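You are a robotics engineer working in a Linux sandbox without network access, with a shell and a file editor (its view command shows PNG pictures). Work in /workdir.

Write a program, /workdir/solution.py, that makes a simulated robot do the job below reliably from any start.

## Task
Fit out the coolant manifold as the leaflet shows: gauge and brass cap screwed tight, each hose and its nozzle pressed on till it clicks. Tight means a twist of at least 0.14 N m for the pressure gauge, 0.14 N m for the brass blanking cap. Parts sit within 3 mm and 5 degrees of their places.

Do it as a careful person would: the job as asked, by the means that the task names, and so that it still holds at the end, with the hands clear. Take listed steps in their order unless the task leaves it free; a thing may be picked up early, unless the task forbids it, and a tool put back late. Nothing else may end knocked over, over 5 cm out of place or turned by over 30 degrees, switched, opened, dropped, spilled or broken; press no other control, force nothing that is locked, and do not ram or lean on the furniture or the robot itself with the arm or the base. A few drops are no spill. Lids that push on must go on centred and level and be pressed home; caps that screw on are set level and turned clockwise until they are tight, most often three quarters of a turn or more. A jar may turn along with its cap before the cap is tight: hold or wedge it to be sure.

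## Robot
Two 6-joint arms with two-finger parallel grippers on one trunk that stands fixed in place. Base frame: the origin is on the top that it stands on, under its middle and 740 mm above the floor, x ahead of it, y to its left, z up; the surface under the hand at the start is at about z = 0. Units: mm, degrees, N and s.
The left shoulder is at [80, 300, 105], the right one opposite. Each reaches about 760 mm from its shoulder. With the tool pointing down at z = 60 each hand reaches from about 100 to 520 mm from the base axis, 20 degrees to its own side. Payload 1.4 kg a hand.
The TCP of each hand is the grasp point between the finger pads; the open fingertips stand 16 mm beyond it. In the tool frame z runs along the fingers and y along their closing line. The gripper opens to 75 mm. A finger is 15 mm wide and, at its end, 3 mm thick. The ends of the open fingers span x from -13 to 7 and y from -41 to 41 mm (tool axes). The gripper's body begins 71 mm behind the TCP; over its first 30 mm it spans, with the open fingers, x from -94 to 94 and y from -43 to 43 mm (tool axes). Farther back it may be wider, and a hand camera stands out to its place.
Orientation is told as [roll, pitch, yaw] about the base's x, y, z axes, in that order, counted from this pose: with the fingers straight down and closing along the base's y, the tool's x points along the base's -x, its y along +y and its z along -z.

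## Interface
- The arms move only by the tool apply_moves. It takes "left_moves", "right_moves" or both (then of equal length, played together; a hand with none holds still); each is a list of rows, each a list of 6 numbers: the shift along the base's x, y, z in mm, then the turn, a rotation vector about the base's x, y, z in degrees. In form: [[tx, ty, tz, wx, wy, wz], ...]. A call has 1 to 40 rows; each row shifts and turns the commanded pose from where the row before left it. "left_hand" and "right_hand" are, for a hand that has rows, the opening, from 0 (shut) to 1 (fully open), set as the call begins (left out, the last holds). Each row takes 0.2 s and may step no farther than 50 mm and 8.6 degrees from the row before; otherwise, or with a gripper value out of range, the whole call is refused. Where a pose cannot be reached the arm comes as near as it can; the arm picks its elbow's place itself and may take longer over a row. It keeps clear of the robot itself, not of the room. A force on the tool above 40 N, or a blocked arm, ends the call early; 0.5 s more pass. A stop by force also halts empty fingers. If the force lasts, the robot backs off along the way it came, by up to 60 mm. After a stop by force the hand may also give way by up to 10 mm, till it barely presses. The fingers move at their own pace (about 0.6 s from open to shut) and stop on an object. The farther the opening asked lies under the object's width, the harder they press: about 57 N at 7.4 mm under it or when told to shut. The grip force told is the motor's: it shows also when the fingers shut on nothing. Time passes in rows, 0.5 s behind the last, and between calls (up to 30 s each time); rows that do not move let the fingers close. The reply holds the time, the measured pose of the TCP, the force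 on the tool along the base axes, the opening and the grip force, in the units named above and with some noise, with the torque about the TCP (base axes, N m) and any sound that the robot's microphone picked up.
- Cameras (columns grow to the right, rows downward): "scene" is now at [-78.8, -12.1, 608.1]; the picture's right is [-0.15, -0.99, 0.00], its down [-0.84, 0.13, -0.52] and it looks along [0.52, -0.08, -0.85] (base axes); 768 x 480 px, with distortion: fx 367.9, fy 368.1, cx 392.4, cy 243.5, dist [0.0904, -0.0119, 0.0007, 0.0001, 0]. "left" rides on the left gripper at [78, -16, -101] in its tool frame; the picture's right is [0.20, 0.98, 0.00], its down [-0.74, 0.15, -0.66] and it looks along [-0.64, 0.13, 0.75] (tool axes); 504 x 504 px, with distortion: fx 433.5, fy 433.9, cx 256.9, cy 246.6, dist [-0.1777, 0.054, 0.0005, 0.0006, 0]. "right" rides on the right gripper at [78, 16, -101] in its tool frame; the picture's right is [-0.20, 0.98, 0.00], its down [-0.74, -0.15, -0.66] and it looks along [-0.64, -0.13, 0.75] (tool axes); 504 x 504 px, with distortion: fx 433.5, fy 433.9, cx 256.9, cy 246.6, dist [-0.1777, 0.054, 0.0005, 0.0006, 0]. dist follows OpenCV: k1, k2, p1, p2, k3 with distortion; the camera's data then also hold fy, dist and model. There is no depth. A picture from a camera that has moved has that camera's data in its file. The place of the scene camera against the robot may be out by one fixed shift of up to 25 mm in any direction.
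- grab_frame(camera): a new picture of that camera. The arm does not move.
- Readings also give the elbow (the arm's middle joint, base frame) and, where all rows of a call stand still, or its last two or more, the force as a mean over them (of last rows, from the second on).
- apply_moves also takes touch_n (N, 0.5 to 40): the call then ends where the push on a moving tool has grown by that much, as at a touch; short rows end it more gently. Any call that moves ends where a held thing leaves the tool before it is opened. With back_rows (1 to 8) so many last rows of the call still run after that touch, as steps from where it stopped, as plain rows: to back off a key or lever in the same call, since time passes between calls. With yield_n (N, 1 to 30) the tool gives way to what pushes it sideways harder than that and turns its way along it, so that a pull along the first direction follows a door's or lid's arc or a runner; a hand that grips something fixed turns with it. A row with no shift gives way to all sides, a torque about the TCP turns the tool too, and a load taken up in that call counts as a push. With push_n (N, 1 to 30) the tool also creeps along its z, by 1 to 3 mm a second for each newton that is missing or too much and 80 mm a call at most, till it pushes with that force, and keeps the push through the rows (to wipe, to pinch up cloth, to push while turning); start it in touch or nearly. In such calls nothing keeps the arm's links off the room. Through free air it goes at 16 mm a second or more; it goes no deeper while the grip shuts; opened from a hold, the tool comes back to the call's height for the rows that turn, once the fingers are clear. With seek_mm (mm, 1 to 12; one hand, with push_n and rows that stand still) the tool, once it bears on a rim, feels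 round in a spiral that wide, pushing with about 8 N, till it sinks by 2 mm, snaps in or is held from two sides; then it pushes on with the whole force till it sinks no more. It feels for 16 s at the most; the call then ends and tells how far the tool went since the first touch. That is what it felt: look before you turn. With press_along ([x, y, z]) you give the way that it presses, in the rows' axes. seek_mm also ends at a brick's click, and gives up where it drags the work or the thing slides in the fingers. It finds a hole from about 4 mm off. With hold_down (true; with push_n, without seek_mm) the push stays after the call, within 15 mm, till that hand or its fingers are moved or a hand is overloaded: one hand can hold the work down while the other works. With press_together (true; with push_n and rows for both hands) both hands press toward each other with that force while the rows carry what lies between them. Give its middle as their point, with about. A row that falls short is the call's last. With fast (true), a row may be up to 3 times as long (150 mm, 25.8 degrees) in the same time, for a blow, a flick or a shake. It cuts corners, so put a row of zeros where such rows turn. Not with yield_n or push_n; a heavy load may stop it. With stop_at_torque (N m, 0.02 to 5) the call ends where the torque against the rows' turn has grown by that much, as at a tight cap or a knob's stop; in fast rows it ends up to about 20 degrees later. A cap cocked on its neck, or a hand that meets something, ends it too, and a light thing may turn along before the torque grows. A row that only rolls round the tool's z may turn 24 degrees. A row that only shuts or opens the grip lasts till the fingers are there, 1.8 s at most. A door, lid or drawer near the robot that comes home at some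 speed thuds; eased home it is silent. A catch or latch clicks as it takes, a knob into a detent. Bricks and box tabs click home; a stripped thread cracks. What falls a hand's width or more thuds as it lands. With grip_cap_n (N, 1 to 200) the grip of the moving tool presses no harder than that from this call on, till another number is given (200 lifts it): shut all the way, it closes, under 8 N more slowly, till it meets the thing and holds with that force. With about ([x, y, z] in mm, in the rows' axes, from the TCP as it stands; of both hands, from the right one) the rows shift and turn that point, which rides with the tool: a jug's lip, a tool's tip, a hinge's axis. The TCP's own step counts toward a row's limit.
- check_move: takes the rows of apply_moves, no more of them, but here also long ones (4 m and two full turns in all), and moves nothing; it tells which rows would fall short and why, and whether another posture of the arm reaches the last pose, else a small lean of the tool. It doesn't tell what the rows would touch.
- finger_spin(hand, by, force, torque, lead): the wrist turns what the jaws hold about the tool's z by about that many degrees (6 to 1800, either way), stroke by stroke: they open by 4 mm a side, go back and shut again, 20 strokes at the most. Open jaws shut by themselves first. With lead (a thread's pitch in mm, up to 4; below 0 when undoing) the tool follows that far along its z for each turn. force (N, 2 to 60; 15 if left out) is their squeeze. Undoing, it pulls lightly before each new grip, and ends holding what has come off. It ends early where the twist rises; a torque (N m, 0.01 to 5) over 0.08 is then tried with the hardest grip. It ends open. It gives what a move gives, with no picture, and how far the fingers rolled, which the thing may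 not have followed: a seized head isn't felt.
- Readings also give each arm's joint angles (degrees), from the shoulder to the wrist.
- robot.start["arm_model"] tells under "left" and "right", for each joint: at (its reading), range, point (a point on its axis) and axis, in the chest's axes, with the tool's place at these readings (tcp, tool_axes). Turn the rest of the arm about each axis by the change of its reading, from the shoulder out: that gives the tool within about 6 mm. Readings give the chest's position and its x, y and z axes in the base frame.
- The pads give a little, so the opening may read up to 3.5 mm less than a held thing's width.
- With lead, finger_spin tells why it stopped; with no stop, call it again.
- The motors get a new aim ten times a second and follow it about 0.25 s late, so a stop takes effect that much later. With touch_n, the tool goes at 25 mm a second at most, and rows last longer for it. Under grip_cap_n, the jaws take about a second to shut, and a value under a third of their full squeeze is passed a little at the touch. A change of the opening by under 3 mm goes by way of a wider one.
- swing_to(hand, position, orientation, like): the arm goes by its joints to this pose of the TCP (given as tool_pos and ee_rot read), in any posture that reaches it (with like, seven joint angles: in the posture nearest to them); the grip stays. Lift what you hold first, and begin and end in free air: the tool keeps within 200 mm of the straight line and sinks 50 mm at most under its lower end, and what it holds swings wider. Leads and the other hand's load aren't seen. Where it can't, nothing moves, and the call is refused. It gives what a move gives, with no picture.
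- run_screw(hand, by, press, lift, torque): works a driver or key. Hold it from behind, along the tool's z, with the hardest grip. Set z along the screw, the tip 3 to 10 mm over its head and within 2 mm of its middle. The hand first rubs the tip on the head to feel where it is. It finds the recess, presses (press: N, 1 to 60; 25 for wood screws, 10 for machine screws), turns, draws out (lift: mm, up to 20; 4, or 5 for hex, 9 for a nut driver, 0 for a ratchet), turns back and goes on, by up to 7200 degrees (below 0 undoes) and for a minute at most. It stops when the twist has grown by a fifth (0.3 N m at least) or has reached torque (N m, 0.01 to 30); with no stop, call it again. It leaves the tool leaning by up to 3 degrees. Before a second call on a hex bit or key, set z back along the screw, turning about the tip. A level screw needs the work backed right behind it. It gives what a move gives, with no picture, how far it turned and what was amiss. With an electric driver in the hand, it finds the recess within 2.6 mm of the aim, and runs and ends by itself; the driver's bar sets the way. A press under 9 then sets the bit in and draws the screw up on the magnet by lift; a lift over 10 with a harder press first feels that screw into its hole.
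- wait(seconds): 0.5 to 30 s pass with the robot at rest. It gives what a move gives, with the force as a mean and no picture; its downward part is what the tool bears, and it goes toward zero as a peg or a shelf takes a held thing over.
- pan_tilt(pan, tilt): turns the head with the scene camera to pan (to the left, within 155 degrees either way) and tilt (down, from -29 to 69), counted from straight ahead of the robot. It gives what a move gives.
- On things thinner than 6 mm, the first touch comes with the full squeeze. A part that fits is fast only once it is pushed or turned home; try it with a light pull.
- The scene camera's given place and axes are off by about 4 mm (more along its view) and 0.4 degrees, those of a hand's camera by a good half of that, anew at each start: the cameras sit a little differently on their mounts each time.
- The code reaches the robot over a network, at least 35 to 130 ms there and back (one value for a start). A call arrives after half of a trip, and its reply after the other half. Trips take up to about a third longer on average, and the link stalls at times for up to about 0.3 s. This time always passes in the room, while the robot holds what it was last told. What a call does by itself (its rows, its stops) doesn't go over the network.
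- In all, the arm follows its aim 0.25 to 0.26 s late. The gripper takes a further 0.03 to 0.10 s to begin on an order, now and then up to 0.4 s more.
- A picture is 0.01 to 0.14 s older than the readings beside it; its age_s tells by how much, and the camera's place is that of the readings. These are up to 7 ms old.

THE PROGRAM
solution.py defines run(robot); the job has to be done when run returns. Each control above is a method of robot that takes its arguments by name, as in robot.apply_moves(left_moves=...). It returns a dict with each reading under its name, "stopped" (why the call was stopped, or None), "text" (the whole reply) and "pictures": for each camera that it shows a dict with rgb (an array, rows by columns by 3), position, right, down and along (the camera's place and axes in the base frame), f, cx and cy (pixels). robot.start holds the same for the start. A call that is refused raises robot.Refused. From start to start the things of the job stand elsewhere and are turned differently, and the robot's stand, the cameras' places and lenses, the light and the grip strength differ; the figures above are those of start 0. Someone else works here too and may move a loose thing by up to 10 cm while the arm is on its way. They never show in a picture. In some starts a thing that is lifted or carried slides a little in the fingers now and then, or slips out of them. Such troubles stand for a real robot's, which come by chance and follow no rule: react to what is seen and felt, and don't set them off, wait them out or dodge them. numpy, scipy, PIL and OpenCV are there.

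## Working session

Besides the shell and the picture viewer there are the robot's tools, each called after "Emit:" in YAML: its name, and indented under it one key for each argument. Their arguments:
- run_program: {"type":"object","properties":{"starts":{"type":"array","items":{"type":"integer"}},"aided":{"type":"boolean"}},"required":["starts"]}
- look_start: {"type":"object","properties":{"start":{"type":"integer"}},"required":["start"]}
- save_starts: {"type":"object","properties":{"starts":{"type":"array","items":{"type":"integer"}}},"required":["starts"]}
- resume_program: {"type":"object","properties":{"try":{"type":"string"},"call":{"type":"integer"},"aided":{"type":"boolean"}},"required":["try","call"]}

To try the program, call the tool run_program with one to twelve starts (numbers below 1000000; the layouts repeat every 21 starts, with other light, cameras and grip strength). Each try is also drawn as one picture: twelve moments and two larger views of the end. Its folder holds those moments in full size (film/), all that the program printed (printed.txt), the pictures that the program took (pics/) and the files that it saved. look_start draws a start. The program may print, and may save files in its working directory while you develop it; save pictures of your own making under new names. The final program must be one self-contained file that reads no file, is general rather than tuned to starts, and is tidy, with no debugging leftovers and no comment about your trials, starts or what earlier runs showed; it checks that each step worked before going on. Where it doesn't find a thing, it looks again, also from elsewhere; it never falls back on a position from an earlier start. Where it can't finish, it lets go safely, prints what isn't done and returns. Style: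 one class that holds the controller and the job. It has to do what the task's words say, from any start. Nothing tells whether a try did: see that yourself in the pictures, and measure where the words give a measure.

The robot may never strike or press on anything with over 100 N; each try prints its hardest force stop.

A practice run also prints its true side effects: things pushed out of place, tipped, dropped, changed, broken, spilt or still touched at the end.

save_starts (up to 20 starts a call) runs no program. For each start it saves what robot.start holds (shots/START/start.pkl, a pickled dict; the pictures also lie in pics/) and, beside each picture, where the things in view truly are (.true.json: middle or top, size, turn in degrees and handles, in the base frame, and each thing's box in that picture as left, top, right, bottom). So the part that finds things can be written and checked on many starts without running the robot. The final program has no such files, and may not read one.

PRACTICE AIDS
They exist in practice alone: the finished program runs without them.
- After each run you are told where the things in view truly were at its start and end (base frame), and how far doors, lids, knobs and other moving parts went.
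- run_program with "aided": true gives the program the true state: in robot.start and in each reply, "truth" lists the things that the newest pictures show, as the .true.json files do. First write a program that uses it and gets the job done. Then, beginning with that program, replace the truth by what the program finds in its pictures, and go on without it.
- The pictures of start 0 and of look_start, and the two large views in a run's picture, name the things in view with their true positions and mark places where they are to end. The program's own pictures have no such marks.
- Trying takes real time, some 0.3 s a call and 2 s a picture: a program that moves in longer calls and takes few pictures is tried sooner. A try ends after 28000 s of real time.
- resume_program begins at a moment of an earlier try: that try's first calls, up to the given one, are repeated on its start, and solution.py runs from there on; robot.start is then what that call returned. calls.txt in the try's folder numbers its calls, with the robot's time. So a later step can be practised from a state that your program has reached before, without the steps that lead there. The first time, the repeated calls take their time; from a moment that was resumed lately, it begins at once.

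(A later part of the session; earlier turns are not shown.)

```bash
cd /workdir; cat dev/src/a_head.py dev/src/b_geom.py dev/src/c_things.py
```

```text
"""Fits out the coolant manifold: gauge, blanking cap, three hoses and their nozzles.

All places are kept in the manifold's frame (mm, degrees): origin on the bench under its middle,
x towards its back, y towards the gauge end, z up. The joint readings are too coarse for the fits,
so every hand picture that shows the manifold also refines a calibration of that arm.
"""
from contextlib import contextmanager, suppress
from itertools import product, takewhile
from types import SimpleNamespace as Bag

import cv2
import numpy as np
from scipy import ndimage
from scipy.spatial.transform import Rotation

X, Y, Z = np.eye(3)


# ---------------------------------------------------------------- geometry

def length(v):
    return np.linalg.norm(v, axis=-1)


def unit(v):
    return v / np.maximum(length(v)[..., None], 1e-9)


def turn(vector):
    """Rotation matrices of rotation vectors in degrees."""
    return Rotation.from_rotvec(np.reshape(vector, (-1, 3)), degrees=True).as_matrix().reshape(np.shape(vector) + (3,))


def turn_of(matrix):
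    return Rotation.from_matrix(matrix.reshape(-1, 3, 3)).as_rotvec(degrees=True).reshape(matrix.shape[:-1])


def angle_between(a, b):
    return np.degrees(np.arccos(np.clip((unit(a) * unit(b)).sum(-1), -1, 1)))


def swing(a, b):
    """The smallest rotation that takes the direction a to b."""
    axis = np.cross(a, b)
    return turn(unit(axis if length(axis) > 1e-9 else np.cross(a, [0.6, 0.8, 0])) * angle_between(a, b))


def frame(rotation=np.eye(3), position=np.zeros(3)):
    """4 x 4 poses of rotations and positions, which are broadcast together."""
    pose = np.zeros(np.broadcast_shapes(np.shape(rotation)[:-2], np.shape(position)[:-1]) + (4, 4))
    pose[..., :3, :3], pose[..., :3, 3], pose[..., 3, 3] = rotation, position, 1
    return pose


def inverse(pose):
    return np.linalg.inv(pose)


def carry(pose, points):
    return np.asarray(points, float) @ np.swapaxes(pose[..., :3, :3], -1, -2) + pose[..., None, :3, 3]


def shifted(pose, shift):
    return frame(pose[..., :3, :3], pose[..., :3, 3] + shift)


def aligned(pose, axis, position):
    """The pose with its z turned to this axis the shortest way, at this position."""
    return frame(swing(pose[:3, 2], axis) @ pose[:3, :3], position)


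def nudged(pose, step):
    """The pose shifted by step[:3] and turned about its own origin by step[3:]."""
    return frame(turn(step[..., 3:]) @ pose[..., :3, :3], pose[..., :3, 3] + step[..., :3])


def step_between(start, end):
    spin = turn_of(end[..., :3, :3] @ np.swapaxes(start[..., :3, :3], -1, -2))
    return np.concatenate([end[..., :3, 3] - start[..., :3, 3], spin], -1)


def circle(count):
    angle = np.arange(count) * 2 * np.pi / count
    return np.c_[np.cos(angle), np.sin(angle), np.zeros(count)]


def ramp(value, zero, one):
    return np.clip((value - zero) / (one - zero), 0, 1)


# ---------------------------------------------------------------- kinematics

JOINTS = [0, 1, 3, 4, 5, 6]
STRETCHED = np.array([0., 0, 90, 0, 90, 0])
STRETCHED_AXES = np.array([Z, Y, Y, Y, Z, X])
STRETCHED_TOOL = np.array([-Z, Y, X]).T
TOOL_DOWN = np.diag([-1., 1, -1])

# An arm's calibration: shift of its foot, joint offsets, sag of the pitch joints, camera mount.
FOOT, OFFSETS, SAG, MOUNT = slice(0, 3), slice(3, 9), slice(9, 12), slice(12, 18)
CALIBRATION_MEAN = np.zeros(18)
CALIBRATION_SPREAD = np.r_[15, 15, 1.5, 1.2, 1.5, 2, 3, 2, 3, .5, .5, .5, 2, 2, 2, .25, .25, .25]
PICTURE_SPREAD = np.r_[.4, .4, .4, .15, .15, .15]


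def read_pose(reply, side):
    rotation = Rotation.from_euler("xyz", reply[side + "_ee_rot"], degrees=True).as_matrix()
    return frame(rotation @ TOOL_DOWN, reply[side + "_tool_pos"])


def read_camera(picture):
    u, _, v = np.linalg.svd(np.array([picture["right"], picture["down"], picture["along"]], float).T)
    return frame(u @ v, picture["position"])


def make_arm(start, side):
    """Link lengths and limits from the robot's own model, with angles counted from the stretched pose."""
    model = start["arm_model"][side]
    at, limits, axes = (np.array(model[key], float)[JOINTS] for key in ("at", "range", "axis"))
    points = np.vstack([np.array(model["point"])[JOINTS], model["tcp"]]) + start["chest position"]
    for i in range(6):
        rotation = turn(unit(axes[i]) * (STRETCHED[i] - at[i]))
        points[i + 1:] = (points[i + 1:] - points[i]) @ rotation.T + points[i]
        axes[i + 1:] = axes[i + 1:] @ rotation.T
    sign = np.sign((axes * STRETCHED_AXES).sum(1))
    links = np.diff(points[:4, 0] + 1j * points[:4, 2])
    return Bag(side=side, root=frame(position=points[0]), links=np.r_[links, points[4, 0] - points[3, 0]],
               hand=(points[6] - [points[4, 0], *points[5, 1:]]) @ STRETCHED_TOOL,
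               limits=np.sort((limits.T - STRETCHED) * sign, axis=0),
               mount=inverse(read_pose(start, side)) @ read_camera(start["pictures"][side]),
               calibration=CALIBRATION_MEAN.copy(), doubt=np.diag(CALIBRATION_SPREAD ** 2), sights=[],
               stand=frame(position=points[0]), held=None)


def link_ends(arm, joints):
    """Shoulder, elbow, wrist and swivel in the arm's upright plane, as reach + i * height."""
    pitch = np.cumsum(joints[..., :4] * [0, 1, 1, 1], -1)
    return np.cumsum(arm.links * np.exp(-1j * np.radians(pitch)), -1)


def forward(arm, joints):
    """The tool's poses and the link ends, in the frame of the arm's root."""
    ends, heading = link_ends(arm, joints), np.radians(joints[..., :1])
    points = np.stack([ends.real * np.cos(heading), ends.real * np.sin(heading), ends.imag], -1)
    rotation = (turn(joints[..., :1] * Z) @ turn(joints[..., 1:4].sum(-1, keepdims=True) * Y)
                @ turn(joints[..., 4:5] * Z) @ turn(joints[..., 5:] * X) @ STRETCHED_TOOL)
    return frame(rotation, points[..., 3, :] + rotation @ arm.hand), points


def backward(arm, pose):
    """Joint angles, elbow up, for poses in the root's frame; nan where they are out of reach."""
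    swivel = pose[..., :3, 3] - pose[..., :3, :3] @ arm.hand
    heading = np.degrees(np.arctan2(swivel[..., 1], swivel[..., 0]))
    wrist = turn(-heading[..., None] * Z) @ pose[..., :3, :3] @ STRETCHED_TOOL.T
    pitch = np.arctan2(-wrist[..., 2, 0], wrist[..., 0, 0])
    pitch = np.where(pitch < -np.pi / 2, pitch + 2 * np.pi, pitch)
    shoulder, upper, fore, last = arm.links
    span = length(swivel[..., :2]) + 1j * swivel[..., 2] - shoulder - last * np.exp(-1j * pitch)
    cosine = (abs(span) ** 2 - abs(upper) ** 2 - abs(fore) ** 2) / (2 * abs(upper) * abs(fore))
    elbow = np.arccos(np.where(abs(cosine) < 1, cosine, np.nan)) + np.angle(fore / upper)
    lean = np.angle((upper + fore * np.exp(-1j * elbow)) * np.conj(span))
    return np.degrees(np.stack([np.radians(heading), lean, elbow, pitch - lean - elbow,
                                np.arcsin(np.clip(wrist[..., 1, 0], -1, 1)),
                                np.arctan2(-wrist[..., 1, 2], wrist[..., 1, 1])], -1))


def joint_error(arm, joints, calibration):
    """True less read joint angles: fixed offsets, and a sag that grows with each joint's lever."""
    reach = link_ends(arm, joints).real
    lever = (reach[..., 3:] - reach[..., :3]) / 300 - [1, 1, 0]
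    error = np.zeros_like(joints) + calibration[OFFSETS]
    error[..., 1:4] += calibration[SAG] * lever
    return error


def placed_root(arm):
    return shifted(arm.stand, arm.calibration[FOOT])


def true_tool(arm, read_joints, calibration):
    tool = forward(arm, read_joints + joint_error(arm, read_joints, calibration))[0]
    return shifted(arm.stand @ tool, calibration[FOOT])


def true_mount(arm, calibration):
    return nudged(arm.mount, calibration[MOUNT])


def joints_for(arm, pose):
    """The joint readings at which the tool truly has these poses."""
    joints = backward(arm, inverse(placed_root(arm)) @ pose)
    return joints - joint_error(arm, joints - arm.calibration[OFFSETS], arm.calibration)


def joint_room(arm, joints):
    """Degrees to the nearest limit, the stretched elbow included; negative where out of reach."""
    room = np.minimum(joints - arm.limits[0], arm.limits[1] - joints).min(-1)
    straight = np.degrees(np.angle(arm.links[2] / arm.links[1]))
    return np.nan_to_num(np.minimum(room, joints[..., 2] - straight - 20), nan=-90)


def camera_slopes(arm, read_joints, calibration):
    """The hand camera's poses, and how they change with each value of the calibration."""
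    poses = [true_tool(arm, read_joints, tried) @ true_mount(arm, tried)
             for tried in calibration + .01 * np.eye(19, 18, -1)]
    return poses[0], np.stack([step_between(poses[0], pose) / .01 for pose in poses[1:]], -1)


def calibrate(arm, rounds):
    """Robust least squares over all sights of the manifold."""
    joints, seen, trust = (np.array(column) for column in zip(*arm.sights))
    for i in range(rounds):
        poses, slopes = camera_slopes(arm, joints, arm.calibration)
        miss = step_between(poses, seen)
        badness = np.einsum("ni,nij,nj->n", miss, trust, miss)
        weighted = slopes.transpose(0, 2, 1) @ trust / (1 + badness * (i > 0) / 30)[:, None, None]
        arm.doubt = np.linalg.inv((weighted @ slopes).sum(0) + np.diag(CALIBRATION_SPREAD ** -2))
        pull = (CALIBRATION_MEAN - arm.calibration) / CALIBRATION_SPREAD ** 2
        arm.calibration = arm.calibration + arm.doubt @ (np.einsum("nij,nj->i", weighted, miss) + pull)


# ---------------------------------------------------------------- the things

def hose_profile(joints):
    ribs = [(radius, 14 * i + z) for i in range(joints) for radius, z in ((8.1, 0), (8.45, 8.5), (5, 13.6))]
    head = (8.1, 0), (8.4, 6), (8.1, 14), (4.4, 14.8), (5.5, 16.7), (5.8, 18.6), (5.5, 20.5), (4.3, 22.4)
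    return ribs + [(radius, 14 * joints + z) for radius, z in head]


def falls(profile):
    """For each whole degree of tilt: the height of a part's foot when it touches the bench, and the tilt it falls to."""
    tilts, (radii, heights) = np.arange(181), profile.T
    sine, cosine = np.sin(np.radians(tilts)), np.cos(np.radians(tilts))
    foot = (np.outer(sine, radii) - np.outer(cosine, heights)).max(1)
    shell = length(np.diff(profile, axis=0)) * (radii[1:] + radii[:-1])
    energy = foot + cosine * np.average((heights[1:] + heights[:-1]) / 2, weights=shell)
    lower = tilts - 1 + np.lib.stride_tricks.sliding_window_view(np.r_[np.inf, energy, np.inf], 3).argmin(1)
    for _ in range(8):
        lower = lower[lower]
    return foot, lower


def make_part(name, colour, profile, seat, hold, base=None):
    """A turned part: its outline as (radius, height) from the foot up, its foot's place when fitted,
    the heights between which it may be pinched, and the part that it goes on."""
    profile = np.array(profile, float)
    foot, falls_to = falls(profile)
    return Bag(name=name, colour=colour, profile=profile, radius=profile[:, 0].max(), height=profile[-1, 1],
               foot=foot, falls_to=falls_to, seat=np.array([0, *seat], float), hold=hold, base=base,
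               threaded=colour not in ("blue", "orange"))


GAUGE = make_part("pressure gauge", "white", [(9.5, 0), (9.5, 13.9), (20, 14), (20, 34)], (100, 34), (24, 26))
FALLEN_GAUGE = Bag(**vars(GAUGE))  # known by its whole outline, as its dial may not show
CAP = make_part("brass blanking cap", "warm", [(12.85, 0), (12.85, 14.9), (11.8, 16)], (-100, 34), (9, 11))
LONG_HOSE = make_part("long hose", "blue", hose_profile(6), (0, 36), (28, 55))
MEDIUM_HOSE = make_part("medium hose", "blue", hose_profile(4), (42, 36), (26, 48))
SHORT_HOSE = make_part("short hose", "blue", hose_profile(2), (-42, 36), (22, 32))
NEEDLE = make_part("needle nozzle", "orange", [(8.1, 0), (8.5, 13), (2.95, 19), (1.95, 40)],
                   (0, 134), (8, 10), LONG_HOSE)
SHOWER = make_part("shower nozzle", "orange", [(8.1, 0), (8.5, 11), (6, 16), (13, 23), (13, 31), (12.3, 32)],
                   (42, 106), (26, 28), MEDIUM_HOSE)
WIDE = make_part("wide nozzle", "orange", [(8.1, 0), (8.45, 13), (6.9, 18), (6.2, 27), (5.2, 28)],
                 (-42, 78), (8, 10), SHORT_HOSE)
PARTS = [GAUGE, CAP, LONG_HOSE, MEDIUM_HOSE, SHORT_HOSE, NEEDLE, SHOWER, WIDE]
OVERLAP = 8.5  # how far a fitted part reaches down over its spigot, nipple or hose
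PITCH = 1.5
DIAL_RADIUS = 17.85
MANIFOLD = np.array([19.83, 121.7, 30.])
SPIGOTS = np.array([[0, y, 45.] for y in (-42, 0, 42)])
NIPPLES = np.array([[0, y, 41.45] for y in (-100, 100)])

SPIGOT_BLOCKS = [(spigot[:2], (10, 10), spigot[2]) for spigot in SPIGOTS]
MANIFOLD_BLOCKS = [((0, 0), MANIFOLD[:2], 30), ((0, 0), (12, 140), 8), ((33, 0), (15, 7), 22), *SPIGOT_BLOCKS,
                   *((nipple[:2], (7, 7), nipple[2]) for nipple in NIPPLES)]
```

```bash
cd /workdir; cat dev/src/d_vision.py dev/src/e_body.py
```

```text
# ---------------------------------------------------------------- pictures

FAR = 5000.


def make_view(picture, pose):
    """The picture, balanced on the green of the bench, with a soft map for each colour of the job."""
    rgb = picture["rgb"].astype(np.float32)
    some = rgb[::4, ::4].reshape(-1, 3) + 4
    red, blue = np.log(some[:, 0] / some[:, 1]), np.log(some[:, 2] / some[:, 1])
    bench = (abs(red + .275) < .225) & (abs(blue + .185) < .215) & (red + blue < -.2) & (some[:, 1] > 45)
    if bench.sum() > 300:
        cast = np.exp([-.21 - np.median(red[bench]), 0, -.16 - np.median(blue[bench])])
        rgb *= (cast * 110 / np.median(some[bench, 1])).astype(np.float32)
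    soft = cv2.GaussianBlur(rgb, (0, 0), .6) + 5
    red, blue, light = np.log(soft[..., 0] / soft[..., 1]), np.log(soft[..., 2] / soft[..., 1]), np.log(soft.mean(2))
    maps = dict(bench=ramp(red, -.03, -.12) * ramp(red, -.6, -.45) * ramp(blue, .02, -.06) * ramp(blue, -.5, -.35),
                blue=ramp(blue, .12, .32) * ramp(red, -.15, -.35),
                orange=ramp(red, .28, .44) * ramp(blue, -.2, -.4), warm=ramp(red - blue, .2, .5),
                brass=ramp(blue, -.4, -.65) * ramp(red, .52, .38) * ramp(red, -.15, -.05),
                white=ramp(light, 4.5, 4.9) * ramp(abs(blue), .45, .25) * ramp(abs(red), .2, .12),
                dark=5.5 - light, light=light - 3)
    maps.update(metal=np.maximum(maps["brass"], .42 * maps["warm"]), dial=maps["white"],
                case=np.maximum(maps["warm"], ramp(red, -.17, -.09)) * (1 - maps["orange"]))
    return Bag(rgb=rgb, maps=maps, pose=pose, dist=np.array(picture["dist"], float), depth=np.full_like(light, FAR),
               lens=np.array([[picture["f"], 0, picture["cx"]], [0, picture["fy"], picture["cy"]], [0, 0, 1]]))


def to_pixels(view, points):
    """Pixels of points given in the camera's frame."""
    x, y = np.moveaxis(points[..., :2] / np.maximum(points[..., 2:], 1), -1, 0)
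    k1, k2, p1, p2, k3 = view.dist
    r2 = np.minimum(x * x + y * y, 3)
    gain = 1 + r2 * (k1 + r2 * (k2 + r2 * k3))
    bent = np.stack([x * gain + 2 * p1 * x * y + p2 * (r2 + 2 * x * x),
                     y * gain + p1 * (r2 + 2 * y * y) + 2 * p2 * x * y], -1)
    return np.clip(bent * view.lens.diagonal()[:2] + view.lens[:2, 2], -5000, 5000)


def project(view, points):
    return to_pixels(view, (points - view.pose[:3, 3]) @ view.pose[:3, :3])


def at_height(view, pixels, height):
    """Where the rays through these pixels meet a level plane."""
    flat = cv2.undistortPoints(np.array(pixels, float).reshape(-1, 1, 2), view.lens, view.dist)[:, 0]
    rays = np.c_[flat, np.ones(len(flat))] @ view.pose[:3, :3].T
    return view.pose[:3, 3] + rays * (height - view.pose[2, 3]) / np.minimum(rays[:, 2:], -1e-3)


def floor_of(view, height):
    """For every fourth pixel each way, the point of a level plane that it shows."""
    pixels = np.indices(view.depth.shape)[::-1, ::4, ::4].transpose(1, 2, 0)
    return at_height(view, pixels, height).reshape(pixels.shape[:2] + (3,))


def veil(view, balls):
    """Notes for each pixel how far the camera can see before one of these balls is in the way."""
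    seen = moved(inverse(view.pose), balls)
    seen = seen[seen[:, 2] > np.maximum(seen[:, 3], length(seen[:, :2]) / 2)]
    seen = seen[np.argsort(-length(seen[:, :3]))]
    across = unit(np.cross(seen[:, :3], Y))
    rims = circle(12)[:, :2] @ np.stack([across, np.cross(unit(seen[:, :3]), across)], 1) * seen[:, None, 3:]
    view.depth[:] = FAR
    for ball, rim in zip(seen, to_pixels(view, seen[:, None, :3] + 1.04 * rims)):
        cv2.fillConvexPoly(view.depth, rim.round().astype(np.int32), float(length(ball[:3]) - ball[3] / 2))


def sample(image, pixels, outside=0):
    grid = pixels.astype(np.float32).reshape(-1, pixels.shape[-2], 2)
    if not grid.size:
        return np.zeros(pixels.shape[:-1] + image.shape[2:], np.float32)
    values = cv2.remap(image, grid, None, cv2.INTER_LINEAR, borderMode=cv2.BORDER_CONSTANT, borderValue=outside)
    return values.reshape(pixels.shape[:-1] + image.shape[2:])


def in_sight(view, points, farthest=FAR):
    distance = length(points - view.pose[:3, 3])
    return (sample(view.depth, project(view, points)) > distance) & (distance < farthest)


# ---------------------------------------------------------------- edge models
# An edge group is (map inside, map outside or None, least contrast, rows of point + tangent + outward).

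def line_edge(a, b, outward, count):
    a, b = np.array(a, float), np.array(b, float)
    points = a + (b - a) * (np.arange(count)[:, None] + .5) / count
    return np.c_[points, np.tile(unit(b - a), (count, 1)), np.tile(outward, (count, 1))]


def ring_edge(centre, radius, count):
    outward = circle(count)
    return np.c_[centre + radius * outward, np.cross(Z, outward), outward]


def prism_outline(corners, bottom, top, eye, counts):
    edges = []
    for a, b, count in zip(corners, np.roll(corners, -1, 0), counts):
        outward = unit(np.cross(b - a, Z))
        near = (eye - a) @ outward > 0
        height = Z * (bottom if near else top)
        edges.append(line_edge(a + height, b + height, outward + (-Z if near else Z), count))
    return np.vstack(edges)


def manifold_edges(eye):
    wide, long, high = MANIFOLD
    body = np.array([[-wide, -long, 0], [wide, -long, 0], [wide, long, 0], [-wide, long, 0]])
    nuts = [prism_outline(10.16 * circle(6) + spigot * Y, high, 36.85, eye, [3] * 6) for spigot in SPIGOTS]
    bores = [ring_edge(spigot, 2.78, 12) for spigot in SPIGOTS] + [ring_edge(nipple, 3.32, 12) for nipple in NIPPLES]
    groups = [("brass", "bench", .5, prism_outline(body, 1.25, high, eye, [8, 50, 8, 50])),
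              ("orange", None, .5, np.vstack(nuts)), ("dark", None, .25, np.vstack(bores))]
    if eye[0] < -60:
        label = np.array([[-wide, y, z] for y, z in ((-42.1, 8.8), (42.1, 8.8), (42.1, 21), (-42.1, 21))])
        sides = zip(label, np.roll(label, -1, 0), (-Z, Y, Z, -Y), (20, 3, 20, 3))
        groups.append(("white", "brass", .3, np.vstack([line_edge(*side) for side in sides])))
    return groups


def behind_part(part, eye, points):
    """Which points the eye cannot see for the part; all in the part's frame."""
    rays = unit(points - eye)
    nearest = ((Z * part.height / 2 - eye) * rays).sum(1)
    reach = np.hypot(part.height / 2, part.radius)
    distance = nearest[:, None] + np.linspace(-reach, reach, 60)
    probes = eye + rays[:, None] * distance[..., None]
    inside = length(probes[..., :2]) < np.interp(probes[..., 2], part.profile[:, 1], part.profile[:, 0], 0, 0)
    return inside, distance < length(points - eye)[:, None]


def part_outline(part, eye):
    """The outline of a turned part as seen from the eye, in the part's frame."""
    profile = np.vstack([[0, 0], part.profile, [0, part.height]])
    along = np.diff(profile, axis=0)
    normals = unit(along[:, ::-1] * [1, -1])
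    radial, bearing, rows = circle(40), np.arctan2(eye[1], eye[0]), []
    facing = normals[:, :1] * (radial @ eye - profile[:-1, :1]) + normals[:, 1:] * (eye[2] - profile[:-1, 1:]) > 0
    for i, (radius, height) in enumerate(part.profile):
        outward = radial[facing[i] != facing[i + 1]]
        points = radius * outward + height * Z
        tangent = np.cross(Z, outward)
        normal = unit(np.cross(tangent, points - eye))
        mean = normals[i] + normals[i + 1]
        normal *= np.sign((normal * (mean[0] * outward + mean[1] * Z)).sum(1))[:, None]
        rows.append(np.c_[points, tangent, normal])
    for (radius, height), step, normal in zip(profile, along, normals):
        cosine = (radius - normal[1] * (eye[2] - height) / max(normal[0], 1e-6)) / max(length(eye[:2]), 1e-6)
        for angle in bearing + np.arccos(cosine) * np.array([1, -1]) if abs(cosine) < 1 else ():
            outward = np.array([np.cos(angle), np.sin(angle), 0])
            foot = radius * outward + height * Z
            rows.append(line_edge(foot, foot + step[0] * outward + step[1] * Z, normal[0] * outward + normal[1] * Z,
                                  int(length(step) / 2 + 1)))
    rows = np.vstack(rows)
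    return rows[~behind_part(part, eye, rows[:, :3] + .3 * rows[:, 6:])[0].any(1)]


def part_edges(part, eye):
    dial = ("light", None, .4, ring_edge(Z * part.height, DIAL_RADIUS, 60))
    if part is FALLEN_GAUGE:
        return [("case", None, .45, part_outline(part, eye))] + [dial] * bool(unit(eye - Z * part.height)[2] > .3)
    return [dial if part is GAUGE else (part.colour, None, .45, part_outline(part, eye))]


def find_edges(view, pixels, normals, inside, outside, reach):
    """Along each normal: the offset of the strongest step out of the inside colour, and its contrast."""
    offsets = np.arange(-reach - 3, reach + 3.01, .5)
    lines = pixels[:, None] + normals[:, None] * offsets[:, None]

    def before_and_after(name):
        means = ndimage.uniform_filter1d(sample(view.maps[name], lines), 5, axis=1)
        return means[:, 2:-10], means[:, 10:-2]

    contrast = np.subtract(*before_and_after(inside))
    if outside:
        contrast = np.minimum(contrast, before_and_after(outside)[1])
    best = np.argmax(contrast * (1 - .3 * (offsets[6:-6] / reach) ** 2), 1)
    offset, steps = offsets[6 + best], np.arange(-2.5, 2.51, .5)
    for _ in range(2):
        colours = sample(view.rgb, pixels[:, None] + normals[:, None] * (offset[:, None] + steps)[..., None])
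        colours -= colours[:, -2:].mean(1, keepdims=True)
        step = colours[:, :2].mean(1, keepdims=True)
        share = np.clip((colours * step).sum(2) / ((step * step).sum(2) + 1e-3), 0, 1)
        slope = np.diff(share, axis=1).clip(max=0) ** 2 + 1e-9
        offset = offset + np.clip(slope @ (steps[1:] - .25) / slope.sum(1), -1, 1)
    return offset, contrast[np.arange(len(best)), best]


def match_edges(view, groups, in_camera, reach):
    """Model points with the pixel and normal of the edge found for each, and how many were in sight."""
    matches, shown = [np.zeros((0, 7))], 0
    for inside, outside, least, rows in groups:
        pixels, ahead, out = (to_pixels(view, carry(in_camera, rows[:, :3] + .1 * way))
                              for way in (0, rows[:, 3:6], rows[:, 6:]))
        normals = unit(ahead - pixels)[:, ::-1] * [1, -1]
        normals *= np.where(((out - pixels) * normals).sum(1) < 0, -1, 1)[:, None]
        depth = sample(view.depth, pixels[:, None] + 4 * circle(4)[:, :2]).min(1, initial=FAR)
        clear = depth > length(carry(in_camera, rows[:, :3]))
        if clear.any():
            offset, contrast = find_edges(view, pixels[clear], normals[clear], inside, outside, reach)
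            found = pixels[clear] + normals[clear] * offset[:, None]
            matches.append(np.c_[rows[clear, :3], found, normals[clear]][contrast > least])
            shown += clear.sum()
    return np.vstack(matches), shown


def fit_edges(view, edges, in_camera, pose, weight, reaches, start=None, bleed=0.):
    """Moves a pose, held to its first value by weight, till the model's edges lie on the picture's.

    in_camera(pose) places the model in the camera's frame; edges(eye) gives its edge groups.
    All edges together may seem to lie bleed pixels farther out or in than they do.
    """
    prior, pose = pose, pose if start is None else start
    nudges = .01 * np.eye(7, 6, -1)
    for reach in reaches:
        placed = in_camera(pose)
        matches, shown = match_edges(view, edges(inverse(placed)[:3, 3]), placed, reach)
        for _ in range(3):
            pixels = to_pixels(view, carry(in_camera(nudged(pose, nudges)), matches[:, :3]))
            miss = ((pixels - matches[:, 3:5]) * matches[:, 5:]).sum(-1)
            slopes = (miss[1:] - miss[0]) / .01
            trust = 1 / (1 + (miss[0] * 4 / reach) ** 2) / max(reach / 2, 1) ** 2
            weighted = (slopes - (slopes @ trust)[:, None] * bleed ** 2 / (1 + bleed ** 2 * trust.sum())) * trust
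            pull = weighted @ miss[0] + weight @ step_between(prior, pose)
            pose = nudged(pose, -np.linalg.solve(weighted @ slopes.T + weight, pull))
    good = int((abs(miss[0]) < 1).sum())
    return Bag(pose=pose, weight=weighted @ slopes.T, good=good, share=good / max(shown, 1), matches=matches)


def loosened(weight, spread):
    """The weight of a measurement that has this much more scatter."""
    return weight @ np.linalg.inv(np.eye(6) + np.diag(np.square(spread)) @ weight)


def aim_at_manifold(view, span):
    """The camera's pose, turned by up to span pixels so that the manifold's colours fall into place."""
    along = np.arange(-115, 116, 10.)
    clues = [([[x, y, z] for y in along for x, z in ((-14, 30), (14, 30), (-19, 5))], "brass", 1),
             ([[x, spigot[1] + y, 37] for spigot in SPIGOTS for x in (-5, 0, 5) for y in (-5, 0, 5)], "orange", 2),
             ([[x, y, z] for y in along for x, z in ((27, 30), (-27, 0))], "brass", -1),
             ([[x, y, 30] for x in (-10, 0, 10) for y in (-130, 130)], "brass", -2)]
    steps = np.linspace(-span, span, 41)
    shifts = np.stack(np.meshgrid(steps, steps), -1).reshape(-1, 1, 2)
    tried = []
    for roll in np.linspace(-1, 1, 5) * span / 16:
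        pose = view.pose @ frame(turn(roll * Z))
        scores = sum(gain * sample(view.maps[name], to_pixels(view, carry(inverse(pose), points)) + shifts).sum(1)
                     for points, name, gain in clues)
        right, down = np.degrees(shifts[scores.argmax(), 0] / view.lens[0, 0])
        tried.append((scores.max(), pose @ frame(turn([down, -right, 0]))))
    return max(tried, key=lambda entry: entry[0])[1]


def find_manifold(view):
    """The manifold's pose in a scene picture: three orange spigots in a row on a brass bar; or None."""
    labels, count = ndimage.label(view.maps["orange"] > .5)
    if count < 3:
        return None
    spots = at_height(view, np.array(ndimage.center_of_mass(labels > 0, labels, range(1, count + 1)))[:, ::-1], 38)
    best, best_share = None, .45
    for i, j in np.argwhere(abs(length(spots[:, None] - spots) - 84) < 10):
        middle, along = (spots[i] + spots[j]) / 2 * [1, 1, 0], unit(spots[i] - spots[j])
        pose = frame(np.c_[np.cross(along, Z), along, Z], middle)
        if length(spots - middle - 38 * Z).min() < 8 and carry(inverse(pose), [view.pose[:3, 3]])[0, 0] < 0:
            top = carry(pose, [[x, y, 30] for x in (-14, 14) for y in range(-115, 116, 10)])
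            share = sample(view.maps["brass"], project(view, top)).mean()
            if share > best_share:
                best, best_share = pose, share
    return best



# ---------------------------------------------------------------- solid shapes, as balls (x, y, z, radius)

FINGER = [(14, -6, 3), (8, -12, 4), (0, -19, 5), (-9, -28, 6), (-19, -37, 8), (-30, -46, 12), (-42, -62, 18), (-54, -86, 22)]
PINCH = np.array([-1.5, 0, 9])
TRUNK = np.array([[0, 0, 0, 48], [0, 0, 40, 40]] + [[10 - z / 4, 0, z, 25] for z in range(70, 640, 35)])


def ball_chain(start, end, radius, count):
    centres = start[..., None, :] + (end - start)[..., None, :] * np.linspace(0, 1, count)[:, None]
    return np.concatenate([centres, np.full(centres.shape[:-1] + (1,), radius)], -1)


def moved(pose, balls):
    centres = carry(pose, balls[..., :3])
    return np.concatenate([centres, np.broadcast_to(balls[..., 3:], centres.shape[:-1] + (1,))], -1)


def hand_balls(arm, opening):
    """The fingers at this opening, the gripper's body and the camera, in the tool's frame."""
    fingers = [(x, side * (opening + thick) / 2, z, thick / 2) for z, rear, thick in FINGER for side in (-1, 1)
               for x in np.linspace(rear + 1, 6.5 - thick / 2, 2 + int(-rear / max(thick, 8)))]
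    plate = [(x, y, -75, 13) for x in np.linspace(-85, -5, 6) for y in (-26, -9, 9, 26)]
    motor = [(-44, 0, z, 31) for z in (-105, -135, -165)]
    lens = arm.mount[:3, 3] - 12 * arm.mount[:3, 2]
    bracket = ball_chain(np.array([-10., 0, -118]), lens * [1, 1, 0] - 122 * Z, 13, 5)
    return np.vstack([fingers, plate, motor, bracket, np.r_[lens, 22]])


def part_balls(part):
    heights = np.linspace(6, part.height - 6, int(part.height / 10) + 1)
    rings = [(*(max(part.radius - 8.5, 0) * way + z * Z), 8) for z in heights for way in circle(6 if part.radius > 9 else 1)]
    return np.array(rings)


def link_balls(arm, joints):
    """Foot, upper arm, forearm, wrist and the motor that stands out from it, in the frame of the arm's root."""
    shoulder, elbow, wrist, swivel = np.moveaxis(forward(arm, joints)[1], -2, 0)
    across = turn(joints[..., :1] * Z) @ Y
    outward = np.cross(unit(swivel - wrist), across)
    return np.concatenate([ball_chain(0 * shoulder - 50 * Z, 0 * shoulder + 30 * Z, 48, 3),
                           ball_chain(shoulder, elbow, 42, 7), ball_chain(elbow, wrist, 42, 6),
                           ball_chain(wrist - 25 * across, wrist + 25 * across, 40, 2),
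                           ball_chain(swivel, swivel + 80 * outward, 39, 3)], -2)


def ball_gap(some, others):
    apart = ((some[..., :3] ** 2).sum(-1)[..., None] + (others[..., :3] ** 2).sum(-1)[..., None, :]
             - 2 * some[..., :3] @ np.swapaxes(others[..., :3], -1, -2))
    return (np.sqrt(abs(apart)) - some[..., 3:] - others[..., None, :, 3]).min((-1, -2))


def prism_gap(across, balls, height):
    """Gaps of balls to a prism that stands on z = 0, given their centres' level distance from it."""
    along = abs(balls[..., 2] - height / 2) - height / 2
    outside = np.hypot(np.maximum(across, 0), np.maximum(along, 0))
    return (outside + np.minimum(np.maximum(across, along), 0) - balls[..., 3]).min(-1)


def block_gap(balls, middle, half, height):
    over = abs(balls[..., :2] - middle) - half
    return prism_gap(np.minimum(over.max(-1), 0) + length(np.maximum(over, 0)), balls, height)


def own_gap(hand, links):
    """How far the hand is from where the robot will not bring it, by its arm's foot plate and upper arm."""
    upper = links[..., 3:10, :] * [1, 1, 1, 0] + np.outer([51, 36, 27, 18, 9, 0, 0], [0, 0, 0, 1])
    return np.minimum(ball_gap(hand, upper.astype(hand.dtype)), block_gap(hand + [0, 0, 64, 0], 0, (17, 85), 46) - 23)


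def part_gap(balls, thing):
    """A thing that is only guessed at gets a wider berth, and a hose the height of the longest."""
    local = moved(inverse(thing.pose).astype(balls.dtype), balls)
    part = LONG_HOSE if thing.part.colour == "blue" and thing.stands and not thing.sure else thing.part
    return prism_gap(length(local[..., :2]) - part.radius, local, part.height) - 8 * (not thing.sure)


# ---------------------------------------------------------------- the map of the bench

CELL = 4.
MAP_CORNER = np.array([-700., -800])
MAP_CELLS = np.stack(np.meshgrid(np.arange(300), np.arange(400)), -1) * CELL + MAP_CORNER
LOW, BULKY, FOREIGN, TALL = 10., 95., 110., 280.
WORKPLACE = 370.  # what stands farther from the manifold than this is most likely no part of the job


def distance_map(region):
    """Signed distance in mm from a region of the map."""
    outside, inside = (cv2.distanceTransform(side.astype(np.uint8), cv2.DIST_L2, 5) for side in (~region, region))
    return (np.clip(outside - inside, -200, 200) * CELL - np.where(region, -CELL, CELL) / 2).astype(np.float32)


def bulk_maps(covered, unseen):
    """Distance maps by height: whatever covers the bench is taken to be tall if it is wide or foreign."""
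    inside = distance_map(distance_map(distance_map(covered) < 6) < -6)

    def wider_than(radius, spread):
        return distance_map(inside < -radius) < radius * spread

    bulky, tall = (wider_than(radius, 1.4) & wider_than(32, 1.1) for radius in (41, 85))
    foreign = (inside < -6) & (length(MAP_CELLS) > WORKPLACE)
    return {BULKY: distance_map(bulky | unseen), FOREIGN: distance_map(foreign), TALL: distance_map(tall)}


def on_map(distances, points):
    return sample(distances, (points[..., :2] - MAP_CORNER) / CELL)
```

```bash
cd /workdir; cat dev/src/f_find.py
```

```text
# ---------------------------------------------------------------- finding parts

FAMILIES = {"dial": [GAUGE], "case": [FALLEN_GAUGE], "metal": [CAP],
            "orange": [NEEDLE, SHOWER, WIDE], "blue": [LONG_HOSE, MEDIUM_HOSE, SHORT_HOSE]}
HIDDEN = -.125
STANDING, LEANING = np.array([5, 5, 1.5, .7, .7, .7]), np.array([5, 5, 3, 15, 15, 15])


def manifold_mask(view, blocks):
    """The pixels that these blocks of the manifold take up, with a margin for their blurred edge."""
    mask = np.zeros(view.depth.shape, np.uint8)
    for middle, half, height in blocks:
        corners = np.array([(*(middle + np.multiply(half, (x, y))), z) for x in (-1, 1) for y in (-1, 1) for z in (0, height)])
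        if carry(inverse(view.pose), corners)[:, 2].min() > 10:
            cv2.fillConvexPoly(mask, cv2.convexHull(project(view, corners).round().astype(np.int32)), 1)
    return cv2.dilate(mask, np.ones((3, 3))) > 0


def evidence_for(view, family):
    """From 1 where the family's colour shows to -1 where it does not; near 0 where that tells nothing."""
    colour = np.minimum(2.5 * cv2.GaussianBlur(view.maps[family], (0, 0), .6) - 1, 1)
    behind = manifold_mask(view, MANIFOLD_BLOCKS)
    alike = {"blue": False, "orange": manifold_mask(view, SPIGOT_BLOCKS)}.get(family, behind)
    return np.where((view.depth < FAR) | alike | behind & (colour < 0), HIDDEN, colour).astype(np.float32)


def middle_of(thing):
    return carry(thing.pose, [Z * thing.part.height / 2])[0]


def apart(thing, other):
    """Level distance of two things of one colour; endless if their colours differ."""
    return length((middle_of(thing) - middle_of(other))[:2]) if thing.part.colour == other.part.colour else np.inf


def agree(new, old):
    """Whether two close looks show the same, and the earlier one was sure or came from another side."""
    return (new.part is old.part and min(new.score, old.score) > 1.25 and new.pose[:3, 2] @ old.pose[:3, 2] > .96
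            and length(middle_of(new) - middle_of(old)) < 5 and (old.sure or angle_between(new.sight, old.sight) > 25))


def rests(part):
    """The ways in which a part may rest: its rotation and the height of its middle. The cap may also be propped up."""
    half = part.height / 2
    tilts = [tilt for tilt in np.flatnonzero(np.bincount(part.falls_to) > 25) if tilt] + [30] * (part is CAP)
    ways = [(np.eye(3), half + .4 * LOW)] * (part is not FALLEN_GAUGE)
    for tilt in tilts:
        count = (24 if half > 20 else 12) if tilt < 180 else int(part is not CAP and part is not GAUGE)
        ways += [(turn(yaw * Z) @ turn(tilt * Y), part.foot[tilt] + half * np.cos(np.radians(tilt)))
                 for yaw in np.linspace(0, 360, count, endpoint=False)]
    return ways


def silhouette(view, part, pose, scale):
    """The part's coloured face as a small mask, and the pixel of that mask's corner."""
    profile = np.array([[DIAL_RADIUS, part.height]] * 2) if part is GAUGE else part.profile
    rings = project(view, carry(pose, profile[:, None, :1] * circle(16) + profile[:, None, 1:] * Z)) * scale
    corner = np.floor(rings.min((0, 1))).astype(int) - 4
    width, height = np.minimum(np.ceil(rings.max((0, 1))).astype(int) + 5 - corner, 400)
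    mask = np.zeros((3 * height, 3 * width), np.uint8)
    for band in np.concatenate([rings[:-1], rings[1:]], 1):
        cv2.fillConvexPoly(mask, cv2.convexHull(np.round(3 * (band - corner) + 1).astype(np.int32)), 255)
    return cv2.resize(mask, (width, height), interpolation=cv2.INTER_AREA).astype(np.float32) / 255, corner


def patch(image, corner, shape):
    return cv2.warpAffine(image, np.c_[np.eye(2), -corner], shape[::-1], flags=cv2.INTER_NEAREST)


def rim_of(mask):
    return cv2.dilate(mask, np.ones((5, 5))) - cv2.dilate(mask, np.ones((2, 2)))


def slide_template(view, evidence, seed, part, rest, scale):
    """Puts a resting part where, covering the seed pixel, it explains the most of the evidence."""
    rotation, height = rest
    pixel, stands = seed / scale, abs(rotation[2, 2]) > .99
    for _ in range(2):
        pose = frame(rotation, at_height(view, pixel, height)[0] - rotation @ Z * part.height / 2)
        mask, corner = silhouette(view, part, pose, scale)
        size = np.array(mask.shape[::-1])
        sums = cv2.matchTemplate(patch(evidence, seed - size + 1, tuple(2 * size[::-1] - 1)), mask, cv2.TM_CCORR)
        sums[mask[::-1, ::-1] < .3] = -1e6
        _, gain, _, best = cv2.minMaxLoc(sums)
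        shift = seed - size + 1 + best - corner
        pixel = pixel + shift / scale
    pose = frame(rotation, at_height(view, pixel, height)[0] - rotation @ Z * part.height / 2)
    return Bag(part=part, pose=pose, stands=stands, gain=gain * (1 if stands else .9), share=0, looks=[])


def grade(view, evidence, thing, scale):
    """Notes how much evidence a placed part explains, how well it is filled and how free its rim is."""
    mask, corner = silhouette(view, thing.part, thing.pose, scale)
    seen = patch(evidence, corner, mask.shape)
    shown = (seen != 0) & (seen != HIDDEN)
    thing.gain, thing.shown = (seen * mask).sum(), (mask * shown).sum() / max(mask.sum(), 1)
    thing.fill, spill = ((seen * area * shown).sum() / max((area * shown).sum(), 1) for area in (mask, rim_of(mask)))
    thing.match = (thing.fill - spill) / 2
    return cv2.dilate(mask, np.ones((3, 3))) > .1, corner


def fit_part(view, part, pose, spread, reaches=(8, 5, 3, 2, 2)):
    """Fits a part's outline; it turns about its middle."""
    middle, camera = frame(position=Z * part.height / 2), inverse(view.pose)
    fit = fit_edges(view, lambda eye: part_edges(part, eye), lambda tried: camera @ tried @ inverse(middle),
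                    pose @ middle, np.diag(np.array(spread, float) ** -2), reaches, bleed=.3)
    fit.pose = fit.pose @ inverse(middle)
    return fit


def fit_resting(view, thing, reaches=(8, 5, 3, 2, 2)):
    """Fits a loose part. One that stands is put on the bench or on a board, by its size and the ground round it."""
    part, pose = thing.part, thing.pose
    if thing.stands:
        thing.pose = fit_part(view, part, pose, (20, 20, 10, .5, .5, .5), reaches).pose
        middle, eye = middle_of(thing), view.pose[:3, 3]
        foot = middle - Z * part.height / 2
        ground = project(view, foot + (part.radius + 6) * circle(24)[circle(24) @ (eye - foot) > 0])
        level = LOW * (foot[2] + 14 * (.45 - sample(view.maps["bench"], ground, .45).mean()) > LOW / 2)
        pose = shifted(thing.pose, (middle - eye) * (level - foot[2]) / min(middle[2] - eye[2], -40))
        reaches = (4, 3, 2, 2)
    fit = fit_part(view, part, pose, STANDING if thing.stands else LEANING, reaches)
    thing.pose, thing.share = fit.pose, fit.share


def orient_cap(view, thing):
    """The cap's outline is the same either way up, so it is turned over if its dark bore is at the wrong end."""
    facing = -unit(thing.sight) @ thing.pose[:3, 2]
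    rings = np.array([5, 9.3])[:, None, None] * circle(24) + Z * CAP.height * (facing > 0)
    inner, outer = sample(view.maps["light"], project(view, carry(thing.pose, rings)))
    if (np.median(outer - inner) > .12) == (facing > 0):
        thing.pose = thing.pose @ frame(turn(180 * X), Z * CAP.height)
    thing.sure = thing.sure and abs(facing) > .3


def clarity(thing):
    """How plainly a fitted part shows. A full outline will do alone, as colours fade in the hand's shadow."""
    return max(thing.share + thing.match, 1.5 * thing.share)


def merit(thing, known, close):
    """How well a placed part explains a patch of colour; less if it lies, or is known to be elsewhere."""
    elsewhere = any(old.sure and old.part is thing.part and apart(old, thing) > 45 for old in known)
    return thing.gain * (1 + thing.share) * (1 if thing.stands else .85 if close else .7) * (.85 if elsewhere else 1)


def find_parts(view, family, wanted, allowed, close, known=()):
    """Parts of one colour, the plainest first. In close pictures their outlines are fitted as well."""
    scale = .5 if close else 1
    evidence = cv2.resize(evidence_for(view, family), None, fx=scale, fy=scale, interpolation=cv2.INTER_AREA)
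    blur = 5 * scale * view.lens[0, 0] * max(-view.pose[2, 2], .5) / view.pose[2, 3] * (2 if wanted[0].colour == "white" else 1)
    rows, columns = np.indices(evidence.shape)
    open_pixels = allowed[(rows / scale / 4).astype(int), (columns / scale / 4).astype(int)]
    found, untried = [], np.ones_like(open_pixels)
    for _ in range(10):
        left = np.maximum(evidence, 0) * open_pixels
        peaks = (cv2.GaussianBlur(left, (0, 0), blur) - cv2.GaussianBlur(left, (0, 0), 3 * blur)) * untried * (left > 0)
        _, peak, _, seed = cv2.minMaxLoc(peaks)
        if peak < .08:
            break
        tried = sorted((slide_template(view, evidence, np.array(seed), part, rest, scale)
                        for part in wanted for rest in rests(part)), key=lambda thing: -thing.gain)[:5]
        for thing in tried:
            if close:
                fit_resting(view, thing)
            grade(view, evidence, thing, scale)
        best = max(tried, key=lambda thing: merit(thing, known, close))
        rival = max((merit(thing, known, close) for thing in tried if thing.part is not best.part), default=0)
        untried &= np.hypot(columns - seed[0], rows - seed[1]) > 3 * blur
        if best.match > .55 and best.shown > .75 * (best.part is FALLEN_GAUGE):
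            mask, corner = grade(view, evidence, best, scale)
            evidence[patch(mask.astype(np.uint8), -corner, evidence.shape) > 0] = HIDDEN
            best.score, best.sight = best.share + best.match, middle_of(best) - view.pose[:3, 3]
            best.sure = (best.score > (1.3 if family in ("metal", "case") else 1.52) and best.shown > .7
                         and merit(best, known, close) > 1.1 * rival
                         and in_sight(view, carry(best.pose, np.outer([0, best.part.height + 5], Z)), 350).all())
            if close and best.part is CAP:
                orient_cap(view, best)
            if best.part is GAUGE and not best.stands:
                best.part, best.sure = FALLEN_GAUGE, False
            found.append(best)
    return found
```

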